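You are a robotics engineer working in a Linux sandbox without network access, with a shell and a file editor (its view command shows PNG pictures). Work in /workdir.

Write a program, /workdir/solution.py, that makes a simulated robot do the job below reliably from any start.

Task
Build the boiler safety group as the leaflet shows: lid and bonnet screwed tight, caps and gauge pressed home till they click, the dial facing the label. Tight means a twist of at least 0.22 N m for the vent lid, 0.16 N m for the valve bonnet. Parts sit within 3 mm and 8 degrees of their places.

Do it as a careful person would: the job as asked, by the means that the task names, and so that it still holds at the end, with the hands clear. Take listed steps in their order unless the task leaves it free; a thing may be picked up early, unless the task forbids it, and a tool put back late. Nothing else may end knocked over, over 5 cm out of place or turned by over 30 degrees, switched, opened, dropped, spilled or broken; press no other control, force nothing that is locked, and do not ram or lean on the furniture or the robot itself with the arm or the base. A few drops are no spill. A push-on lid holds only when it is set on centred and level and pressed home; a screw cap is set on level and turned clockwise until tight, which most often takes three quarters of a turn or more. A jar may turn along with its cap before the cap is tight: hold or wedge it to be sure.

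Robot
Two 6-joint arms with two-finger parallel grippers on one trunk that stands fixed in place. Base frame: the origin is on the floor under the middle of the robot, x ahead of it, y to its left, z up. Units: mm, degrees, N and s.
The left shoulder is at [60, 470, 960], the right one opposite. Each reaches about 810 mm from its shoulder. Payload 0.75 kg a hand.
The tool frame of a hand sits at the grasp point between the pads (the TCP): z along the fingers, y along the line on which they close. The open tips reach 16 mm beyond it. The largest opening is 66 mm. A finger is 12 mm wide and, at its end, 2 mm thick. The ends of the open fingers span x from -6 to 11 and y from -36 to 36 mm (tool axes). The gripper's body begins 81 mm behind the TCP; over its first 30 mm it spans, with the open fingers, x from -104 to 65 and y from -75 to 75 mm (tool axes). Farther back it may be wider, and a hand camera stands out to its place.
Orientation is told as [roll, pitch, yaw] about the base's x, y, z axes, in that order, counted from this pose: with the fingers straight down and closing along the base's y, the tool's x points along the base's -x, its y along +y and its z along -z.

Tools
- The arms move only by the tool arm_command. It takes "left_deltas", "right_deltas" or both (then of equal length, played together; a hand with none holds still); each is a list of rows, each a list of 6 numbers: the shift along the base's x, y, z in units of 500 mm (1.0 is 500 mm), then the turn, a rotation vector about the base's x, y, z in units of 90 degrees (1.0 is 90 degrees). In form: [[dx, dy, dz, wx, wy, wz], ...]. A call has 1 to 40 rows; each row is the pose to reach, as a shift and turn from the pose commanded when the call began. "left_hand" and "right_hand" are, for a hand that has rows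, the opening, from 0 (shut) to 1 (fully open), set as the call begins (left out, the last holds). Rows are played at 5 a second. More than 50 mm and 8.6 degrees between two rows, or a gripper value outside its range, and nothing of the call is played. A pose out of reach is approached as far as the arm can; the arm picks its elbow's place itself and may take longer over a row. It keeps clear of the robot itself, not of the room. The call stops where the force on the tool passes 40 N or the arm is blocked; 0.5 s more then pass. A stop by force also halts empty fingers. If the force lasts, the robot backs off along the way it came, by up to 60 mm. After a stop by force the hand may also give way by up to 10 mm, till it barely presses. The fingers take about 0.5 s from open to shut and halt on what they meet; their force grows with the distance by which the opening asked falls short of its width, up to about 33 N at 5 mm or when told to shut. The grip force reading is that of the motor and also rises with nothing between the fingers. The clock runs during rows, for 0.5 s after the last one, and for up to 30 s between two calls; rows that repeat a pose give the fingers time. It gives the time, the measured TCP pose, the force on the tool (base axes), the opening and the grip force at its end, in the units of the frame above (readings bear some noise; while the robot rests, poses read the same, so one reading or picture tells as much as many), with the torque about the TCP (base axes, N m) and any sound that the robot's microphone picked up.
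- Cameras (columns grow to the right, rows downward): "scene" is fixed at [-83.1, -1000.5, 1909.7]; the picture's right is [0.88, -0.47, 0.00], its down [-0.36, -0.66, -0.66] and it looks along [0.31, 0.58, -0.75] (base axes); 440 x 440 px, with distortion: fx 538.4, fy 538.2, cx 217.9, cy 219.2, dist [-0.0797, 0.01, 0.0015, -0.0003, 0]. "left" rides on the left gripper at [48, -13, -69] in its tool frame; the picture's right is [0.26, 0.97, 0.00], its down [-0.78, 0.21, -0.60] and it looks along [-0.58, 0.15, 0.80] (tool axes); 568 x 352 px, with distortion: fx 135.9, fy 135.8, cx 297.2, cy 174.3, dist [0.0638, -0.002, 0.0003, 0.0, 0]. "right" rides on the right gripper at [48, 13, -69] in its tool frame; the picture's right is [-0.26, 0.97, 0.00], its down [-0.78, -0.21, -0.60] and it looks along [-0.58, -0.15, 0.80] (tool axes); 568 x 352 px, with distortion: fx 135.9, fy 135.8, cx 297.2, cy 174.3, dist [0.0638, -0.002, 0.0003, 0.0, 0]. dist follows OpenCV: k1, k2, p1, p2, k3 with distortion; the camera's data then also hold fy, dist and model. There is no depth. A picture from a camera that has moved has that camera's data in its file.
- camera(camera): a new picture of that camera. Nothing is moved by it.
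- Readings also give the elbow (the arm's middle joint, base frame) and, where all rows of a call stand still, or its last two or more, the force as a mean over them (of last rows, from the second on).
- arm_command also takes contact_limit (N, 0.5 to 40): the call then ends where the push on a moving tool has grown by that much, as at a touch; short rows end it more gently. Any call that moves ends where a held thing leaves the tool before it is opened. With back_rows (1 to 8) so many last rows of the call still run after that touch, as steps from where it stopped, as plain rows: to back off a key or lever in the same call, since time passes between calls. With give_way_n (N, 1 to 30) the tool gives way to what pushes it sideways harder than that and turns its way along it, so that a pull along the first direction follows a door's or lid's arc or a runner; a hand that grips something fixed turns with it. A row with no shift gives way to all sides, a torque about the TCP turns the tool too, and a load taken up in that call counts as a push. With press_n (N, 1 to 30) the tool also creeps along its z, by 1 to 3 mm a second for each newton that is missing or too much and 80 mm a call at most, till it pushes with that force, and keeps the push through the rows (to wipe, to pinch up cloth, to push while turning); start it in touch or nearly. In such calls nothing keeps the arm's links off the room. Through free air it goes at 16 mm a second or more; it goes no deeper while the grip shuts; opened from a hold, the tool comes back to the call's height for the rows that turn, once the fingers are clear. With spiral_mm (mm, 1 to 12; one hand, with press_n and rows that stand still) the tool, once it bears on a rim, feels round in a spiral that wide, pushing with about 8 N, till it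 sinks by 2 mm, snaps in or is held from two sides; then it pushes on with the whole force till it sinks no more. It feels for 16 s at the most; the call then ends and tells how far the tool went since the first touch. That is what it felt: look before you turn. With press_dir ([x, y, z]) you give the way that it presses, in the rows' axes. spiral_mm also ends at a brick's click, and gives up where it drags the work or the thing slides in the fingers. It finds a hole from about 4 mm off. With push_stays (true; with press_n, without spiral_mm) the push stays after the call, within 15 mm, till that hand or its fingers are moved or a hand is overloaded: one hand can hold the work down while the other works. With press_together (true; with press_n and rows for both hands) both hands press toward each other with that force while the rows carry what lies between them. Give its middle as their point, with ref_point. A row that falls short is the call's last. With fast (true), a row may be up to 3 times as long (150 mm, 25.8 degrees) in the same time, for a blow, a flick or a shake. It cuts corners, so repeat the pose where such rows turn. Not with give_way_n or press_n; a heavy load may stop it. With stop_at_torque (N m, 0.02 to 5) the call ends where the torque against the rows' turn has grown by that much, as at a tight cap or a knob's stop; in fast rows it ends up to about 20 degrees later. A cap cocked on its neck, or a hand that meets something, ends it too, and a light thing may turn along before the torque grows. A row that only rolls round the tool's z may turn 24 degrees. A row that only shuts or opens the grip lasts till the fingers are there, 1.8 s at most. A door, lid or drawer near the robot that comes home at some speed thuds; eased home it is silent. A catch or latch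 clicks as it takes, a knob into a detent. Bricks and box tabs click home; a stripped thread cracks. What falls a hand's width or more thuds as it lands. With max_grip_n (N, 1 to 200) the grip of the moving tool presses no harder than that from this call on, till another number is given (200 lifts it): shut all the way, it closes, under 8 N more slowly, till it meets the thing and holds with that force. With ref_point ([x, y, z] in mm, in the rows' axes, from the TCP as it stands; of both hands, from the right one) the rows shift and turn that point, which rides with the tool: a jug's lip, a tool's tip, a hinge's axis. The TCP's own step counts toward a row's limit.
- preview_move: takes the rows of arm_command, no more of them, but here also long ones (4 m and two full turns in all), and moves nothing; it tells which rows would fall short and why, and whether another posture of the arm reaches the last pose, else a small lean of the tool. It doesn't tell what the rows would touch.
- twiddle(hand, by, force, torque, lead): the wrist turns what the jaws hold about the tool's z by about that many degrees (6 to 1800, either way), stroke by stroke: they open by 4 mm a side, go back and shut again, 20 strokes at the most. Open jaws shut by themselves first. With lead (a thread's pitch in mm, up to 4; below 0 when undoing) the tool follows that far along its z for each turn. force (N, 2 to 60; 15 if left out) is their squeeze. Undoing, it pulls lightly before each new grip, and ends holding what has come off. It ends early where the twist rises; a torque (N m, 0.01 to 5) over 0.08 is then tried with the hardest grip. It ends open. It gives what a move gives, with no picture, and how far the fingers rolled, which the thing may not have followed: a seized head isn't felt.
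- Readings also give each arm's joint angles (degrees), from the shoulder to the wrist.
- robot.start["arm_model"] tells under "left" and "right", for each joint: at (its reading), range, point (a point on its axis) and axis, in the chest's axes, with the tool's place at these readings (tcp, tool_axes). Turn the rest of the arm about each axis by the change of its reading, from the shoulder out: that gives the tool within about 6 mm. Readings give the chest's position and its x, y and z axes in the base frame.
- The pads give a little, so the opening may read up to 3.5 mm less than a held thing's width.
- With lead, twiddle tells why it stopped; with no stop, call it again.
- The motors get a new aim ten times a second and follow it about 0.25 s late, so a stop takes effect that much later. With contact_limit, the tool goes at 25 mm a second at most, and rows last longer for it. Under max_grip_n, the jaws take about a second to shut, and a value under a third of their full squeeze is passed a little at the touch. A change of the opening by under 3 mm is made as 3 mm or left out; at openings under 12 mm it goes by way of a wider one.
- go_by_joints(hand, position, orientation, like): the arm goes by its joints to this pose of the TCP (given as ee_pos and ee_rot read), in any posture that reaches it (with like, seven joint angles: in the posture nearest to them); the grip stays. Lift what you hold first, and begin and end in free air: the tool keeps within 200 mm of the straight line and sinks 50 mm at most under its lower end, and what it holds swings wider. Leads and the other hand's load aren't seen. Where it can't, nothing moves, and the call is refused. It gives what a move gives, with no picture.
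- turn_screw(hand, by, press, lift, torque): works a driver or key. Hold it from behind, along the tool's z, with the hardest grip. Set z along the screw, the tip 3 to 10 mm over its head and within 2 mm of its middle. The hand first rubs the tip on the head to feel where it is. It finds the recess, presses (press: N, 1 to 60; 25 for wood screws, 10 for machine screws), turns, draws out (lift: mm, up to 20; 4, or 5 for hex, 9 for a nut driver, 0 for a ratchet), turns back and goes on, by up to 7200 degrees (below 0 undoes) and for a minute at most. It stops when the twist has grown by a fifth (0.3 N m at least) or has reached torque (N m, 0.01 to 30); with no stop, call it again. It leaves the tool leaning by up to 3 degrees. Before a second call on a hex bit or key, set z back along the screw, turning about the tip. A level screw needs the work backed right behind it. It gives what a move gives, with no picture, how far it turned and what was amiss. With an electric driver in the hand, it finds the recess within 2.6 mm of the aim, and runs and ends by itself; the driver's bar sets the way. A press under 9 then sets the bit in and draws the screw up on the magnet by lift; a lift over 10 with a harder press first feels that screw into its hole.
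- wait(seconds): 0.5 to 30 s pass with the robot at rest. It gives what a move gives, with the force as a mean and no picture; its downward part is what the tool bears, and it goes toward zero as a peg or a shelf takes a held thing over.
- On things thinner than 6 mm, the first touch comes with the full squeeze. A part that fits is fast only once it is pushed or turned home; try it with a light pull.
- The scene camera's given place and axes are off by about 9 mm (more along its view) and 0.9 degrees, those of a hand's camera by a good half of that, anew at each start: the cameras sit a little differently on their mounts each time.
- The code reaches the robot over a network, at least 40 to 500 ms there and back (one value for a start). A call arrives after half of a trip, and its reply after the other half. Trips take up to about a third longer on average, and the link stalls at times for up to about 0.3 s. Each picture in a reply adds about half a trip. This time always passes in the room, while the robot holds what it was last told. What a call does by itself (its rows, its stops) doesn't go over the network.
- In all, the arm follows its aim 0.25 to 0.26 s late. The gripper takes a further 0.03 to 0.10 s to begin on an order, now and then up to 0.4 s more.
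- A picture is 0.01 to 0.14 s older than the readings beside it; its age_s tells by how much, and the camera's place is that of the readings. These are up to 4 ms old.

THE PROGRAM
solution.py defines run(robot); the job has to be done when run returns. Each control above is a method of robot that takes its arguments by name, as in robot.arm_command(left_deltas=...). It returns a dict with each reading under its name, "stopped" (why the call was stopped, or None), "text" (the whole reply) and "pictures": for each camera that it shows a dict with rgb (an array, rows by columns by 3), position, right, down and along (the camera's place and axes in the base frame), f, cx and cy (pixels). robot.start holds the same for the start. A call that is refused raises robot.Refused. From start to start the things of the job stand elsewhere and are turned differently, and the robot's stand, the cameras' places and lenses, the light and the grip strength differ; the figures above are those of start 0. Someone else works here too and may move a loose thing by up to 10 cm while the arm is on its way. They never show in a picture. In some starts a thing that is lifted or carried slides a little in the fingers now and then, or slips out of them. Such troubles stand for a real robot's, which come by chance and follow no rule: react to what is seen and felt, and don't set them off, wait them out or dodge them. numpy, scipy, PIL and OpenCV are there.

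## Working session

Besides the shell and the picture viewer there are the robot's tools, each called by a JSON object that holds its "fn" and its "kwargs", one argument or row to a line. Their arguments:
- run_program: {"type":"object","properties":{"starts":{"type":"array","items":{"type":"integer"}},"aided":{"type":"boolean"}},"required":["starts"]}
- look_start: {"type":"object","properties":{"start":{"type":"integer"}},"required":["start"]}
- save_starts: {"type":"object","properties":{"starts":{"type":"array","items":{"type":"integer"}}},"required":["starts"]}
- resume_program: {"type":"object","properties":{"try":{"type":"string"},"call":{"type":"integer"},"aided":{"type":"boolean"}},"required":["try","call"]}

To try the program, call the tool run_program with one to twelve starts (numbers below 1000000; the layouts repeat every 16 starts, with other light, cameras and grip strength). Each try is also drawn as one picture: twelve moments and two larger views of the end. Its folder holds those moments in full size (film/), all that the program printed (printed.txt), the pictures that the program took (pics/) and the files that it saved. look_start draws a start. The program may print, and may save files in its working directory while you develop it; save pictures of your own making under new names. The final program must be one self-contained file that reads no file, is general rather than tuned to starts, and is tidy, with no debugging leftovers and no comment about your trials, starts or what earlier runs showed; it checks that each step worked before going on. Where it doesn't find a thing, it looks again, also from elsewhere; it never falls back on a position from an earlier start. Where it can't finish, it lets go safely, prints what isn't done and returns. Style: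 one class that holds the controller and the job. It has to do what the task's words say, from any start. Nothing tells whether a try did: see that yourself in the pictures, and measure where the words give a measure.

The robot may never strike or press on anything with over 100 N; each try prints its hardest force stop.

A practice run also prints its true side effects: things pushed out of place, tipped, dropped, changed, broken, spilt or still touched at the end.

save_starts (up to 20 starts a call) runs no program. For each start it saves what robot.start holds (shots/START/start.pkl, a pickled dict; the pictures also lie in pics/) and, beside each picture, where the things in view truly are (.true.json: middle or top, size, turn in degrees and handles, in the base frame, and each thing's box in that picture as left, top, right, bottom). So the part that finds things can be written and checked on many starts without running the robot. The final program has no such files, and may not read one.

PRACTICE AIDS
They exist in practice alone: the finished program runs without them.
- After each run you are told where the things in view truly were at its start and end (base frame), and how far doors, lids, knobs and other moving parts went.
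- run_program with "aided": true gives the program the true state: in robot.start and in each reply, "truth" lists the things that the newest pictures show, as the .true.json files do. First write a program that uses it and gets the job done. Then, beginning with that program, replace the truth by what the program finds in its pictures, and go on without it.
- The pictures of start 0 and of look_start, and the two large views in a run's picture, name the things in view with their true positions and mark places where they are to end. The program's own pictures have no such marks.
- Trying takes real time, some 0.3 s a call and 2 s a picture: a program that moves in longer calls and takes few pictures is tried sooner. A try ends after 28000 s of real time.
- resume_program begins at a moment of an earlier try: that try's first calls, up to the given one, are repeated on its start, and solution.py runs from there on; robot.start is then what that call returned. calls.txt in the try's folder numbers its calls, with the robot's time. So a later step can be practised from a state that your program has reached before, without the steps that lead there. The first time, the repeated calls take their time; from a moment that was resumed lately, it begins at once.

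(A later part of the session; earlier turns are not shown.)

```bash
cd /workdir; ls; ls src dev; wc -l src/*.py dev/*.py; cat src/a_math.py src/b_shapes.py
```

```text
dev
pics
runs
shots
solution.py
src
start0
tools_montage.py
v
dev:
G.pkl
L.py
P.pkl
S.pkl
V.pkl
_lib.py
a1.py
a2.py
a3.py
a4.py
a5.py
a6.py
a7.py
a8.py
a9.py
b1.py
b2.py
b3.py
b4.py
b5.py
b6.py
b7.py
b8.py
b9.py
base.py
c1.py
c2.py
c3.py
c4.py
cams.pkl
d1.py
d10.py
d2.py
d3.py
d4.py
d5.py
d6.py
d7.py
d8.py
d9.py
e1.py
e2.py
e3.py
edges.py
fing.pkl
fing.py
geo.py
kin.py
m.py
mk.py
mounts.pkl
rec.py
vis.py
x1.py
x2.py
x3.py
xh.py

src:
a_math.py
b_shapes.py
c_edges.py
d_parts.py
k_robot.py
m_plan.py
   172 src/a_math.py
    67 src/b_shapes.py
   268 src/c_edges.py
   102 src/d_parts.py
   295 src/k_robot.py
    70 src/m_plan.py
    29 dev/L.py
   974 dev/_lib.py
    16 dev/a1.py
    10 dev/a2.py
    10 dev/a3.py
    18 dev/a4.py
    53 dev/a5.py
    26 dev/a6.py
    30 dev/a7.py
    34 dev/a8.py
    17 dev/a9.py
    25 dev/b1.py
    12 dev/b2.py
    38 dev/b3.py
     4 dev/b4.py
    16 dev/b5.py
    10 dev/b6.py
    17 dev/b7.py
    20 dev/b8.py
    16 dev/b9.py
    38 dev/base.py
    22 dev/c1.py
    55 dev/c2.py
    48 dev/c3.py
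    33 dev/c4.py
    15 dev/d1.py
    14 dev/d10.py
    14 dev/d2.py
    11 dev/d3.py
    20 dev/d4.py
    16 dev/d5.py
    16 dev/d6.py
    22 dev/d7.py
    15 dev/d8.py
    13 dev/d9.py
    23 dev/e1.py
    39 dev/e2.py
    40 dev/e3.py
   125 dev/edges.py
    40 dev/fing.py
    22 dev/geo.py
    25 dev/kin.py
     3 dev/m.py
     6 dev/mk.py
    41 dev/rec.py
    53 dev/vis.py
    10 dev/x1.py
    17 dev/x2.py
    10 dev/x3.py
    91 dev/xh.py
  3246 total
"""Builds the boiler safety group with two arms and their hand cameras.

Units are mm, degrees and N. Poses are 4 x 4 matrices. The work frame has its origin on the kit board under the
middle of the stand, x away from the label, y toward the vent and z up.
"""
from types import SimpleNamespace as Item

import cv2
import numpy as np
from scipy.spatial.transform import Rotation

X, Y, Z = np.eye(3)


# ---------------------------------------------------------------------------------------------------- poses

def unit(v):
    return v / np.maximum(np.linalg.norm(v, axis=-1, keepdims=True), 1e-12)


def pose(place=(0, 0, 0), axes=np.eye(3)):
    place, axes = np.asarray(place, float), np.asarray(axes, float)
    out = np.zeros(np.broadcast_shapes(place.shape[:-1], axes.shape[:-2]) + (4, 4))
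    out[..., :3, :3], out[..., :3, 3], out[..., 3, 3] = axes, place, 1
    return out


def turn(vector):
    """Rotation matrices of rotation vectors."""
    vector = np.array(vector, float)
    return Rotation.from_rotvec(vector.reshape(-1, 3), degrees=True).as_matrix().reshape(vector.shape + (3,))


def spin(axis, angle):
    """The pose that is turned about the x, y or z axis (0, 1, 2)."""
    angle = np.radians(angle)
    i, j = (axis + 1) % 3, (axis + 2) % 3
    out = pose(np.zeros(np.shape(angle) + (3,)))
    out[..., i, i] = out[..., j, j] = np.cos(angle)
    out[..., j, i], out[..., i, j] = np.sin(angle), -np.sin(angle)
    return out


def rise(height):
    return pose(np.multiply.outer(height, Z))


def invert(frame):
    axes = frame[..., :3, :3].swapaxes(-1, -2)
    return pose(-(axes @ frame[..., :3, 3:])[..., 0], axes)


def carry(frame, points):
    return points @ frame[..., :3, :3].swapaxes(-1, -2) + (frame[..., None, :3, 3] if np.ndim(points) > 1
                                                           else frame[..., :3, 3])


def nudge(frame, step):
    """Shifts a pose by step[:3] and turns it about its origin by step[3:]."""
    step = np.asarray(step, float)
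    return pose(frame[..., :3, 3] + step[..., :3], turn(step[..., 3:]) @ frame[..., :3, :3])


def gap(goal, start):
    """The step that nudges start onto goal."""
    rotation = goal[..., :3, :3] @ start[..., :3, :3].swapaxes(-1, -2)
    vector = Rotation.from_matrix(rotation.reshape(-1, 3, 3)).as_rotvec(degrees=True)
    return np.concatenate([goal[..., :3, 3] - start[..., :3, 3], vector.reshape(rotation.shape[:-1])], -1)


def angle_between(a, b):
    return np.degrees(np.arccos(np.clip(np.sum(unit(a) * unit(b), -1), -1, 1)))


def swing(a, b):
    """The shortest rotation vector that takes direction a to direction b."""
    return unit(np.cross(a, b) + 1e-9 * X) * angle_between(a, b)[..., None]


def heading(v):
    return np.degrees(np.arctan2(v[..., 1], v[..., 0]))


def wrap(angle):
    return (angle + 180) % 360 - 180


def mesh(*ranges):
    """All combinations of the given values, one per row."""
    return np.stack(np.meshgrid(*ranges, indexing='ij'), -1).reshape(-1, len(ranges)).astype(float)


def aim(place, azimuth, lean):
    """A tool pose whose fingers point down, leaning toward the azimuth, with the camera on the low side."""
    return pose(place) @ spin(2, azimuth) @ spin(1, 180 - np.asarray(lean, float))


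# ------------------------------------------------------------------------------------------------------ arms

SHOULDERS = {'left': np.array([60., 470, 960]), 'right': np.array([60., -470, 960])}
UPPER_ARM, ELBOW_BEND, FOREARM, HAND_LENGTH = 305.7, 11.3, 299.95, 199.8
JOINT_LOW = np.array([-150., -60, 27, -120, 10, -165])
JOINT_HIGH = np.array([150., 67.5, 150, 120, 115, 165])
JOINT_STIFFNESS = np.array([2.5, 4.9, 4.5, 1., 2.4, .7])
MAX_OPENING = 66.


def links(q, stretch=(0, 0)):
    """The frames of the six joints and of the tool, seen from the shoulder."""
    q, stretch = np.moveaxis(np.asarray(q, float), -1, 0), np.moveaxis(np.asarray(stretch, float), -1, 0)
    waist = spin(2, q[0])
    shoulder = waist @ spin(1, q[1] + ELBOW_BEND)
    elbow = shoulder @ rise(UPPER_ARM + stretch[0]) @ spin(1, q[2] - ELBOW_BEND)
    forearm = elbow @ rise(FOREARM + stretch[1]) @ spin(2, q[3])
    wrist = forearm @ spin(1, q[4])
    flange = wrist @ spin(2, q[5])
    return waist, shoulder, elbow, forearm, wrist, flange, flange @ rise(HAND_LENGTH)


def joints_for(tool, stretch=(0, 0)):
    """Inverse of links, with the elbow up and the wrist bent down. Out of reach, the elbow comes out straight."""
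    upper, fore = UPPER_ARM + stretch[0], FOREARM + stretch[1]
    wrist = tool[..., :3, 3] - HAND_LENGTH * tool[..., :3, 2]
    bend = np.arccos(np.clip((np.sum(wrist ** 2, -1) - upper ** 2 - fore ** 2) / (2 * upper * fore), -1, 1))
    lean = (np.arctan2(np.hypot(wrist[..., 0], wrist[..., 1]), wrist[..., 2])
            - np.arctan2(fore * np.sin(bend), upper + fore * np.cos(bend)))
    waist, lean, bend = heading(wrist), np.degrees(lean), np.degrees(bend)
    rest = spin(1, -lean - bend) @ spin(2, -waist) @ tool
    return np.stack([waist, lean - ELBOW_BEND, bend + ELBOW_BEND, heading(rest[..., :3, 2]),
                     angle_between(rest[..., :3, 2], Z), heading(rest[..., 2, :3] * [-1, 1, 1])], -1)


def joint_room(q):
    """Degrees left to the nearest joint limit."""
    return np.minimum(q - JOINT_LOW, JOINT_HIGH - q).min(-1)


def joint_torques(q, force, place):
    """Torques (N m) at the joints of a force that acts at a place seen from the shoulder."""
    return np.stack([np.sum(frame[..., :3, axis] * np.cross(place - frame[..., :3, 3], force), -1) / 1000
                     for frame, axis in zip(links(q), (2, 1, 1, 2, 1, 2))], -1)


def joint_sag(q):
    """Degrees by which the joints hang under their command."""
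    frames = links(q)
    hand = joint_torques(q, -8.8 * Z, carry(frames[5], 75 * Z))
    forearm = joint_torques(q, -7.4 * Z, carry(frames[2], 150 * Z)) * [1, 1, 1, 0, 0, 0]
    upper = joint_torques(q, -7.8 * Z, carry(frames[1], 215 * Z)) * [1, 1, 0, 0, 0, 0]
    return (hand + forearm + upper) * [0, .14, .13, 1., .38, 0]


def joint_play(q):
    """Degrees by which friction holds each moving joint behind its command."""
    return np.array([.13, .1, .25, .2, .25, .08]) + abs(joint_sag(q)) * [0, .62, 0, 0, 0, 0]


# An arm's errors: joint zeros (6), shoulder place and turn (6), link lengths (2), tool place and turn (6).
ARM_ERROR_SPREAD = np.array([1, .6, .6, 2.5, 1.8, 3, 5, 4, 2, .25, .25, .25, 1.2, 1.2, .7, .7, .7, .2, .2, .2])


def arm_frames(side, errors, layout):
    """The shoulder in the work frame and the true tool in the read one. The layout is the stand's x, y, z, yaw."""
    work = pose(layout[..., :3]) @ spin(2, layout[..., 3])
    return invert(work) @ nudge(pose(SHOULDERS[side]), errors[..., 6:12]), nudge(np.eye(4), errors[..., 14:])


def true_tool(side, q, errors, layout):
    shoulder, tool = arm_frames(side, errors, layout)
    return shoulder @ links(q + errors[..., :6], errors[..., 12:14])[-1] @ tool


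# ---------------------------------------------------------------------------------------------------- things

def log_colour(rgb):
    """Log brightness, a red-to-green and a blue-to-yellow balance."""
    red, green, blue = np.moveaxis(np.log(np.maximum(np.asarray(rgb, np.float32), 0) + 8), -1, 0)
    return np.stack([green, red - green + .55 * (blue - green), blue - green], -1)


def board_colour(tone, guess):
    """The board's log colour in a picture, which serves as its white balance."""
    tone = tone[::3, ::3].reshape(-1, 3)
    for width in (2.5, 1.8, 1.2, 1, 1):
        near = np.all(abs(tone - guess) < width * np.array([.3, .03, .06]), 1)
        guess = np.median(tone[near], 0) if near.sum() > 150 else guess
    return guess


# Log colour of each material against the board's, and its spread.
COLOURS = {
    'wood': ((-.08, 0, 0), (.16, .025, .035)), 'bench': ((-.37, -.175, .17), (.18, .025, .035)),
    'plate': ((-.65, -.065, .37), (.25, .025, .04)), 'rim': ((-1.14, -.02, .22), (.2, .04, .06)),
    'brass': ((-.3, -.15, -.36), (.7, .06, .16)), 'white': ((0, 0, .22), (.22, .025, .04)),
    'black': ((-1, .01, .2), (.28, .035, .08)), 'red': ((-.8, .68, .14), (.35, .16, .09)),
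    'fibre': ((-.65, .5, .08), (.2, .12, .06)), 'steel': ((-.35, .01, .19), (.3, .025, .045)),
    'oak': ((-.45, .05, -.09), (.3, .03, .06)), 'finger': ((-1.6, 0, .22), (.4, .07, .1)),
    'room': ((-.2, 0, .2), (.8, .08, .12))}
MATERIAL = {name: k for k, name in enumerate(COLOURS)}
COLOUR_MEAN, COLOUR_SPREAD = np.array(list(COLOURS.values())).swapaxes(0, 1)
COLOUR_STEP = COLOUR_MEAN[:, None] - COLOUR_MEAN
CONTRAST = COLOUR_STEP / (COLOUR_SPREAD[:, None] ** 2 + COLOUR_SPREAD ** 2)
CONTRAST /= np.sum(CONTRAST * COLOUR_STEP, -1, keepdims=True) + 1e-9


def disc(material, radius, low, high, at=(0, 0, 0), axis=2, bore=0, exact=True):
    """A cylinder along an axis. Only the edges of exact solids are measured against."""
    axes = np.roll(np.eye(3), 2 - axis, 1)
    return Item(material=MATERIAL[material], pose=pose(at + axes[:, 2] * (low + high) / 2, axes), round=True,
                half=np.array([radius, radius, (high - low) / 2]), bore=bore, exact=exact)


def block(material, low, high, exact=True):
    return Item(material=MATERIAL[material], pose=pose(np.add(low, high) / 2), round=False,
                half=np.subtract(high, low) / 2, bore=0, exact=exact)


BENCH_TOP, PLATE_TOP = -12., 12.
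VENT, SOCKET, VALVE = 75 * Y, 0 * Y, -75 * Y
BOARD = Item(name='board', pose=np.eye(4), solids=[
    block('wood', (-120, -370, BENCH_TOP), (180, 370, 0)),
    block('bench', (-170, -900, -40), (600, 900, BENCH_TOP), exact=False),
    block('oak', (86.3, 176.3, 0), (134.2, 224.2, 18)), block('oak', (-70, 279, 0), (-10, 285, 8), exact=False),
    block('oak', (-70, 295, 0), (-10, 301, 8), exact=False), disc('oak', 3.4, 0, 13, (-40, -200, 0), exact=False),
    disc('oak', 15, 0, 2.5, (40, -290, 0), bore=11, exact=False)])
STAND = Item(name='stand', pose=np.eye(4), solids=[
    block('plate', (-55, -120, 11.6), (55, 120, PLATE_TOP)), block('rim', (-55, -120, 0), (55, 120, 11.6), exact=False),
    block('white', (-51.6, -55.3, 11.8), (-38.1, 55.3, 12.1)), disc('brass', 17, 12, 31, exact=False),
    block('brass', (-14.95, -83.3, 31.2), (14.95, 82.7, 54.1)), disc('brass', 11.8, 54, 72, SOCKET),
    disc('brass', 24.75, 54.3, 88.2, VENT), disc('brass', 20.8, 88, 100, VENT),
    disc('brass', 18.75, 50.2, 78.1, VALVE), disc('brass', 15, 78, 89.8, VALVE),
    disc('brass', 15, -120, -80, (0, 0, 63), 1, exact=False)])

# A finger in the tool frame, y counted from its pad: sections of z, x from, x to, y from, y to.
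FINGER = np.array([[16, -2.6, 7.4, 0, 1.5], [-17, -14, 14.2, 3, 14.7], [-35, -20.5, 17, 5, 31],
                   [-50, -25.5, 29, 6, 26], [-85, -38, 12, 8, 44]])
FINGER_CORNERS = np.array([[7.4, .4, 16.1], [-2.4, .1, 15.8], [-24.5, 6.2, -47.1], [14.2, 14.7, -16.7]])
```

```bash
cd /workdir; cat src/c_edges.py src/d_parts.py
```

```text
# ---------------------------------------------------------------------------------------------------- seeing

def project(view, points, camera=None):
    """Pixels of points; a camera pose other than the view's own may be given."""
    local = carry(invert(view.camera if camera is None else camera), points)
    depth = np.maximum(local[..., 2], 1e-3)
    x, y = local[..., 0] / depth, local[..., 1] / depth
    k1, k2, p1, p2, k3 = view.distortion
    r2 = np.minimum(x * x + y * y, 9)
    gain = 1 + r2 * (k1 + r2 * (k2 + r2 * k3))
    return np.stack([x * gain + 2 * p1 * x * y + p2 * (r2 + 2 * x * x),
                     y * gain + p1 * (r2 + 2 * y * y) + 2 * p2 * x * y], -1) * view.focal + view.centre


def sight_lines(view, pixels):
    """Directions of pixels in the camera's axes."""
    lens = np.array([[view.focal[0], 0, view.centre[0]], [0, view.focal[1], view.centre[1]], [0, 0, 1]])
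    flat = cv2.undistortPointsIter(pixels.reshape(-1, 1, 2), lens, view.distortion, None, None, (3, 50, 1e-8))
    return np.c_[flat[:, 0], np.ones(len(flat))]


def sample(image, pixels, method=cv2.INTER_LINEAR, outside=None):
    """The image at rows by columns of pixels."""
    border = dict(borderMode=cv2.BORDER_REPLICATE) if outside is None else dict(borderValue=outside)
    return cv2.remap(image, np.clip(pixels, -999, 9999).astype(np.float32), None, method, **border)


def cast(bodies, origin, directions):
    """How far each ray runs to the first solid, that solid's material and the number of its body."""
    solids = [(solid, body.pose @ solid.pose, k) for k, body in enumerate(bodies) for solid in body.solids]
    back = invert(np.array([frame for _, frame, _ in solids]))
    half = np.array([solid.half for solid, _, _ in solids])[:, None]
    is_round, bore = (np.array([getattr(solid, key) for solid, _, _ in solids])[:, None] for key in ('round', 'bore'))
    start = carry(back, np.reshape(origin, (-1, 3)))
    way = np.reshape(directions, (-1, 3)) @ back[:, :3, :3].swapaxes(1, 2)
    way = np.where(abs(way) < 1e-7, 1e-7, way)
    one, other = (-half - start) / way, (half - start) / way
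    low, high = np.minimum(one, other), np.maximum(one, other)
    a, b, c = (u[..., 0] * v[..., 0] + u[..., 1] * v[..., 1] for u, v in ((way, way), (start, way), (start, start)))
    outer, inner = (np.sqrt(np.maximum(b * b - a * (c - radius ** 2), 0)) for radius in (half[..., 0], bore))
    near = np.maximum(np.where(is_round, (-b - outer) / a, np.maximum(low[..., 0], low[..., 1])), low[..., 2])
    far = np.minimum(np.where(is_round, (outer - b) / a, np.minimum(high[..., 0], high[..., 1])), high[..., 2])
    near = np.where(abs(near * a + b) < inner, (inner - b) / a, near)
    reach = np.where((near < far) & (near > 0), near, np.inf)
    first, reach = reach.argmin(0), reach.min(0)
    hit = np.isfinite(reach)
    return (reach, np.where(hit, np.array([solid.material for solid, _, _ in solids])[first], MATERIAL['room']),
            np.where(hit, np.array([k for _, _, k in solids])[first], -1))


def outline(solid, eye, spacing):
    """Points on a solid's silhouette, its direction there and a way out of the solid, in the solid's frame."""
    half, lines, pieces = solid.half, [], []
    if solid.round:
        count = int(np.clip(2 * np.pi * half[0] / spacing, 12, 70))
        angles = (np.arange(count) + .5) * 2 * np.pi / count
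        ring = np.c_[np.cos(angles), np.sin(angles), np.zeros(count)]
        for end in (-1, 1):
            seen = end * eye[2] > half[2]
            out = ring[(ring @ eye > half[0]) != seen]
            pieces.append((out * half[0] + end * half[2] * Z, np.cross(Z, out), out + end * Z))
            out = ring[((ring @ eye < solid.bore) != seen) & (solid.bore > 0)]
            pieces.append((out * solid.bore + end * half[2] * Z, np.cross(Z, out), end * Z - out))
        if np.hypot(*eye[:2]) > half[0]:
            for side in (-1, 1):
                out = turn(Z * (heading(eye) + side * np.degrees(np.arccos(half[0] / np.hypot(*eye[:2])))))[:, 0]
                lines.append((out * half[0], 2, out))
    else:
        for i, j, k in ((0, 1, 2), (1, 2, 0), (2, 0, 1)):
            for u, v in ((-1, -1), (-1, 1), (1, -1), (1, 1)):
                if (u * eye[i] > half[i]) != (v * eye[j] > half[j]):
                    out = u * np.eye(3)[i] + v * np.eye(3)[j]
                    lines.append((out * half, k, out))
    for middle, k, out in lines:
        count = int(min(2 * half[k] / spacing + .6, 80))
        along = np.tile(np.eye(3)[k], (count, 1))
        points = middle + along * (half[k] * ((2 * np.arange(count)[:, None] + 1) / max(count, 1) - 1))
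        pieces.append((points, along, np.tile(out, (count, 1))))
    return [np.vstack(column) for column in zip(*pieces)] if pieces else [np.zeros((0, 3))] * 3


def edge_points(view, points, along, out):
    """Edge points with their outward normals in space and in the picture, and the pixels per mm across them."""
    normal = unit(np.cross(points - view.camera[:3, 3], along))
    normal *= np.sign(np.sum(normal * out, 1))[:, None]
    pixel = project(view, points)
    across = unit((project(view, points + .01 * unit(along)) - pixel)[:, ::-1] * [1, -1])
    gain = np.sum((project(view, points + .1 * normal) - pixel) * across, 1) / .1
    return Item(point=points, normal=normal, pixel=pixel, across=across * np.sign(gain)[:, None], gain=abs(gain))


def subset(edges, keep):
    return Item(**{key: value[keep] for key, value in vars(edges).items()})


def in_sight(view, points):
    """Which points lie inside the picture and are not behind the fingers."""
    local = carry(invert(view.camera), points)
    hidden = sample(view.hidden, project(view, points)[None], cv2.INTER_NEAREST, 1)[0]
    return (local[:, 2] > 10) & (np.hypot(local[:, 0], local[:, 1]) < 2.4 * local[:, 2]) & (hidden == 0)


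def contour(view, body, world, spacing=2.5):
    """The visible points of a body's silhouette at which it stands out from another material."""
    eye, pieces = view.camera[:3, 3], []
    for solid in body.solids:
        if solid.exact:
            frame = body.pose @ solid.pose
            local = carry(invert(frame), eye)
            distance = max(np.linalg.norm(np.maximum(abs(local) - solid.half, 0)), 40)
            points, along, out = outline(solid, local, spacing * distance / view.focal[0])
            pieces.append((carry(frame, points), along @ frame[:3, :3].T, out @ frame[:3, :3].T,
                           np.full(len(points), solid.material)))
    points, along, out, material = map(np.concatenate, zip(*pieces))
    edges = edge_points(view, points, along, out)
    edges.inside = edges.outside = material
    edges = subset(edges, in_sight(view, points))
    if len(edges.point):
        rays = edges.point - eye
        pixel = edges.normal * np.linalg.norm(rays, axis=1)[:, None] / view.focal[0]
        reach, seen, _ = cast(world, eye, np.vstack([rays + 1.5 * pixel, rays + .2 * pixel, rays - .1 * pixel]))
        reach, (edges.outside, beside, within) = reach[:len(rays)], seen.reshape(3, -1)
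        edges = subset(edges, (reach > .91) & (edges.outside != edges.inside) & (beside == edges.outside)
                       & (within == edges.inside))
    return edges


def find_edges(view, edges, radius):
    """Pixels from each edge point to the matching colour step in the picture, and how far that is trusted."""
    if not len(edges.point):
        return np.zeros(0), np.zeros(0)
    steps = np.arange(-radius - 3, radius + 3.01, .5)
    pixels = edges.pixel[:, None] + edges.across[:, None] * steps[:, None]
    aside = edges.across[:, None, ::-1] * [.8, -.8]
    colours = sum(sample(view.rgb, pixels + k * aside, cv2.INTER_CUBIC) / 3 for k in (-1, 0, 1))
    tone = log_colour(colours) - view.balance - COLOUR_MEAN[edges.outside, None]
    shade = np.clip(np.einsum('nkc,nc->nk', tone, CONTRAST[edges.inside, edges.outside]), -.1, 1)
    drop = (shade[:, 2:-10] + shade[:, 3:-9] + shade[:, 4:-8] - shade[:, 8:-4] - shade[:, 9:-3] - shade[:, 10:-2]) / 3
    score = drop * (1 - .35 * (steps[6:-6] / (radius + .5)) ** 2)
    score[sample(view.hidden, pixels[:, 6:-6], cv2.INTER_NEAREST, 1) > 0] = 0
    rows, best = np.arange(len(score)), score.argmax(1)
    strength = drop[rows, best] * (score[rows, best] > 0)
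    mix = np.einsum('nkc,nc->nk', colours, colours[rows, best + 2] - colours[rows, best + 10])
    slope = np.zeros_like(mix)
    slope[:, 2:-2] = mix[:, :-4] + mix[:, 1:-3] - mix[:, 3:-1] - mix[:, 4:]
    peak = best + 3 + slope[rows[:, None], best[:, None] + np.arange(3, 10)].argmax(1)
    before, top, after = (slope[rows, peak + k] for k in (-1, 0, 1))
    offset = steps[peak] + .5 * np.clip(.5 * (before - after) / np.minimum(before - 2 * top + after, -1e-6), -.5, .5)
    return offset, np.clip((strength - .2) / .3, 0, 1) * (top >= np.maximum(before, after))


def edge_motion(edges, pivot):
    """Pixels that each edge point moves per mm and degree of its body's motion about the pivot."""
    push = edges.normal * edges.gain[:, None]
    return np.c_[push, np.radians(np.cross(edges.point - pivot, push))]


def align(frame, spread, measure, radii):
    """Moves a pose, known to the given covariance, till the edges that measure(pose, radius) finds fit it."""
    start, firmness, fit = frame, np.linalg.inv(spread), None
    for radius in radii:
        motion, offset, trust = measure(frame, radius)
        step, noise = np.zeros(6), max(.7, radius / 3)
        for _ in range(6):
            weight = trust / (1 + ((offset - motion @ step) / max(.8, .5 * radius)) ** 2) ** 2
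            information = motion.T @ (motion * weight[:, None]) / noise ** 2
            step = np.linalg.solve(information + firmness,
                                   motion.T @ (weight * offset) / noise ** 2 + firmness @ gap(start, frame))
        frame = nudge(frame, step)
        fit = Item(pose=frame, information=information, count=len(offset), support=weight.sum() / max(len(offset), 1),
                   pull=motion.T @ (weight * (offset - motion @ step)) / noise ** 2)
    return fit


def behind_fingers(origin, directions, opening):
    """Which rays, given in the tool frame, run through a finger."""
    hit = np.zeros(len(directions), bool)
    for side in (-1, 1):
        start, ways = origin * [1, side, 1] - Y * opening / 2, (directions * [1, side, 1]).astype(np.float32)
        for front, back in zip(FINGER, FINGER[1:]):
            slope = (back - front)[1:] / (back - front)[0]
            signs = np.array([-1, 1, -1, 1])
            faces = np.vstack([signs[:, None] * np.c_[np.eye(2)[[0, 0, 1, 1]], -slope], Z, -Z])
            limits = np.r_[signs * (front[1:] - slope * front[0]), front[0], -back[0]]
            rate = faces.astype(np.float32) @ ways.T + 1e-9
            reach = (limits - faces @ start).astype(np.float32)[:, None] / rate
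            hit |= np.where(rate < 0, reach, 0).max(0) < np.where(rate > 0, reach, 1e9).min(0)
    return hit


def finger_edges(view, opening):
    """The sharp edges of both fingers, for a view whose camera is given in the tool frame."""
    pieces = []
    for side in (-1, 1):
        corners = (FINGER_CORNERS + Y * opening / 2) * [1, side, 1]
        for a, b, count in ((0, 1, 3), (1, 2, 24), (0, 3, 16)):
            points = np.linspace(corners[a], corners[b], count + 2)[1:-1]
            pieces.append((points, np.tile(corners[b] - corners[a], (count, 1)), points - corners.mean(0)))
    edges = edge_points(view, *map(np.vstack, zip(*pieces)))
    edges.inside, edges.outside = (np.full(len(edges.point), MATERIAL[name]) for name in ('finger', 'room'))
    return edges


def camera_mount(views, drawn):
    """Where the camera truly sits in the tool frame, from how it sees the fingers."""
    views = [Item(**dict(vars(view), camera=drawn, hidden=0 * view.hidden)) for view in views]
    shifts = mesh(*[np.arange(-18, 18.1, 1.5)] * 3)
    score = -np.sum(shifts ** 2, 1) / 3000
    for view in views[:3]:
        edges = subset(finger_edges(view, view.opening), slice(None, None, 2))
        pixels = project(view, edges.point - shifts[:, None])
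        light = cv2.GaussianBlur(log_colour(view.rgb)[..., 0], (0, 0), 1.2)
        rise_across = sample(light, pixels + 3 * edges.across) - sample(light, pixels - 3 * edges.across)
        score += np.clip(rise_across, -.3, 1).mean(1)

    def measure(mount, radius):
        found = []
        for view in views:
            view.camera = mount
            edges = finger_edges(view, view.opening)
            found.append((-edge_motion(edges, mount[:3, 3]), *find_edges(view, edges, radius)))
        return map(np.concatenate, zip(*found))
    return align(nudge(drawn, np.r_[shifts[score.argmax()], 0, 0, 0]), variance(5, .2), measure, (6, 4, 3, 2, 2)).pose


def variance(shift, angle):
    """The covariance of a pose from the spread of its shift and of its turn."""
    return np.diag(np.r_[np.ones(3) * shift, np.ones(3) * angle] ** 2)


def material_odds(view):
    """For each pixel, the likelihood of each material."""
    tone = log_colour(cv2.GaussianBlur(view.rgb, (0, 0), .6)) - view.balance
    tone[..., 1] += (view.rgb[..., 0] > 249) * np.clip(-tone[..., 1], 0, .12)
    odds = [(1 + np.sum(((tone - mean) / spread) ** 2, -1) / 6) ** -4.5 / spread.prod()
            for mean, spread in zip(COLOUR_MEAN.astype(np.float32), COLOUR_SPREAD.astype(np.float32))]
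    return dict(zip(COLOURS, odds))


def from_above(view, image, places, height):
    """An image of the view laid onto a level grid of places, and where that grid is in sight."""
    points = np.concatenate([places, np.full(places.shape[:-1] + (1,), height)], -1)
    pixels = project(view, points)
    local = carry(invert(view.camera), points)
    seen = (sample(view.hidden, pixels, cv2.INTER_NEAREST, 1) == 0) & (local[..., 2] > 0)
    return sample(image, pixels) * seen, seen


def find_stand(view):
    """The stand's x, y and yaw in the frame of a view's camera pose, and how well it matches there."""
    xs, ys = np.arange(-420, 420, 6.), np.arange(-600, 600, 6.)
    odds = material_odds(view)
    total = sum(odds.values())
    maps = {name: from_above(view, odds[name] / total, mesh(xs, ys).reshape(len(xs), -1, 2), 8)[0]
            for name in ('plate', 'wood', 'brass')}
    best = (0, None)
    for yaw in range(-60, 61, 5):
        x, y = abs(mesh(*[np.arange(-180, 181, 6.)] * 2) @ spin(2, yaw)[:2, :2]).T.reshape(2, 61, 61)
        plate, bar, near = (x < 55) & (y < 120), (x < 25) & (y < 95), (x < 100) & (y < 165)
        patterns = {'plate': plate & ~bar, 'wood': near & ~plate, 'brass': plate}
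        shares = [cv2.filter2D(maps[name], -1, pattern / pattern.sum(), borderType=cv2.BORDER_CONSTANT)
                  for name, pattern in patterns.items()]
        score = shares[0] * shares[1] * np.minimum(shares[2] * 8, 1)
        i, j = np.unravel_index(score.argmax(), score.shape)
        best = max(best, (score[i, j], (xs[i], ys[j], yaw)), key=lambda pair: pair[0])
    return best[1], best[0]


# ----------------------------------------------------------------------------------------------------- parts

# Places on the pads (x, z in the tool frame) that may meet a part, and how much each is disliked.
PAD_SPOTS = ((2.4, 0, 0), (2.4, 6, .7), (2.4, 10.5, 2), (2.4, 14, 5), (5.5, 14.3, 6), (-.7, 14.3, 6))


def grips_on(holds):
    """Every pose of a part in the tool frame. A hold is a frame whose y is the closing line, a width and a cost."""
    pitches = np.arange(-180, 180, 5.)
    rows = [(pose((x, 0, z)) @ invert(frame @ aim(0 * Z, 0, pitches)), width, cost + dislike)
            for frame, width, cost in holds for x, z, dislike in PAD_SPOTS]
    poses, widths, costs = zip(*rows)
    return Item(pose=np.concatenate(poses), width=np.repeat(widths, len(pitches)), cost=np.repeat(costs, len(pitches)))


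def make_parts():
    """The kit's parts. Each has its origin in the middle of its lower end and its axis along z."""
    def part(name, height, holds, solids, squeeze=15, round=True):
        return Item(name=name, height=height, solids=solids, grips=grips_on(holds), squeeze=squeeze, round=round,
                    pose=None, grip=None)

    def across(height, width, cost=0):
        return rise(height), width, cost

    def end_to_end(height):
        return rise(height / 2) @ spin(0, 90), height, 15
    dial = rise(48)
    return [
        part('float', 48, [across(23, 33.2)],
             [disc('white', 16.6, 1, 28), disc('white', 15.5, 0, 29.5), disc('white', 5.8, 29, 47),
              disc('white', 4.5, 29, 48)]),
        part('fibre washer', 3, [across(1.8, 50)], [disc('fibre', 25, 0, 3, bore=21.4)], squeeze=8),
        part('vent lid', 32, [across(13, 50.2)],
             [disc('brass', 25.1, 0, 20.7), disc('brass', 23.5, 0, 22.3), disc('brass', 4.5, 19, 31),
              disc('brass', 3.5, 19, 32)], squeeze=200),
        part('vent cap', 15, [across(8.5, 16.4)], [disc('black', 8.2, 0, 13.5), disc('black', 7, 0, 15)]),
        part('valve spindle', 60, [across(48, 6)],
             [disc('black', 9.8, 0, 2, exact=False), disc('brass', 10, 2, 4.8), disc('brass', 3, 4, 59.6)]),
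        part('spring', 34, [across(24, 14.6)], [disc('steel', 7.3, 1, 33)]),
        part('spring collar', 9, [across(5, 18.8)], [disc('brass', 9.4, 0, 9)]),
        part('valve bonnet', 52, [across(30, 34.6), end_to_end(52)],
             [disc('black', 18.7, 0, 13.5), disc('black', 17.3, 13, 41.6), disc('black', 7, 40, 52)], squeeze=200),
        part('valve cap', 18, [across(10, 30.2)], [disc('red', 15.1, 0, 16.3), disc('red', 13.5, 0, 18)]),
        part('pressure gauge', 73,
             [(dial @ spin(0, roll + flip), 49.6, abs(roll) / 30) for roll in (-40, -20, 0, 20, 40) for flip in (0, 180)]
             + [(dial @ spin(2, side), 23.6, 0) for side in (-90, 90)],
             [disc('black', 24.8, -9, 9, 48 * Z, 0), disc('black', 22.4, 0, 11.6, 48 * Z, 0),
              disc('steel', 25, -12, -9, 48 * Z, 0), block('brass', (-6.2, -6.2, 13.3), (6.2, 6.2, 25)),
              disc('brass', 5, .5, 13.3)], squeeze=200, round=False)]


# ------------------------------------------------------------------------------------------- room for the hand

MAP_CORNER, MAP_SHAPE, MAP_STEP = np.array([-330., -680]), (380, 680), 2.
NEIGHBOURS = Item(pose=np.eye(4), solids=[block('room', (100, 478, 0), (215, 680, 62))])


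def heights(bodies):
    """A map of the highest point above each place, with the leaflet as a slope behind the board."""
    places = MAP_CORNER + MAP_STEP * mesh(*map(np.arange, MAP_SHAPE)).reshape(*MAP_SHAPE, 2)
    top = np.clip((places[..., 0] - 225) / .36, BENCH_TOP, 260).astype(np.float32)
    for body in bodies:
        for solid in body.solids:
            frame = body.pose @ solid.pose
            reach = abs(frame[:2, :3]) @ solid.half
            low, high = np.maximum((frame[:2, 3] + [-reach, reach] - MAP_CORNER) // MAP_STEP, 0).astype(int)
            window = np.s_[low[0]:high[0] + 2, low[1]:high[1] + 2]
            starts = np.insert(places[window], 2, 400, -1)
            if starts.size:
                depth = cast([Item(pose=body.pose, solids=[solid])], starts, -Z)[0]
                top[window] = np.maximum(top[window], 400 - depth.reshape(starts.shape[:2]))
    return top


def widened(top, margin):
    size = 2 * round(margin / MAP_STEP) + 1
    return cv2.dilate(top, cv2.getStructuringElement(cv2.MORPH_ELLIPSE, (size, size)))


def headroom(top, points):
    """How far the lowest of each set of points lies above the map."""
    cells = np.clip(np.rint((points[..., :2] - MAP_CORNER) / MAP_STEP).astype(int), 0, np.subtract(MAP_SHAPE, 1))
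    return (points[..., 2] - top[cells[..., 0], cells[..., 1]]).min(-1)


def finger_points(opening, reach=-60):
    """Points on both fingers, up to the given z of the tool, for each of several openings."""
    z, share_x, share_y, side = mesh([z for z in (16, 11, 5, -2, -10, -18, -27, -37, -48, -60) if z >= reach],
                                     [0, .33, .67, 1], [0, 1], [-1, 1]).T
    back, front, inner, outer = (np.interp(-z, -FINGER[:, 0], column) for column in FINGER.T[1:])
    points = np.c_[back + share_x * (front - back), side * (inner + share_y * (outer - inner)), z]
    return points + np.multiply.outer(np.asarray(opening) / 2, side[:, None] * Y)


def hand_points(sign):
    """Points on the rail, the camera, its housing and the wrist."""
    return np.vstack([mesh([-25, 4, 33], np.linspace(-76, 76, 11), [-81, -111]),
                      mesh([44, 68], np.array([-2, -26]) * sign, [-68, -92]),
                      mesh([-112, -92, -71, -50], [-28, -9, 9, 28], [-92, -118, -145]),
                      mesh([-40, 40], [-30, 0, 30], [-130, -160, -190, -220, -245])])
```

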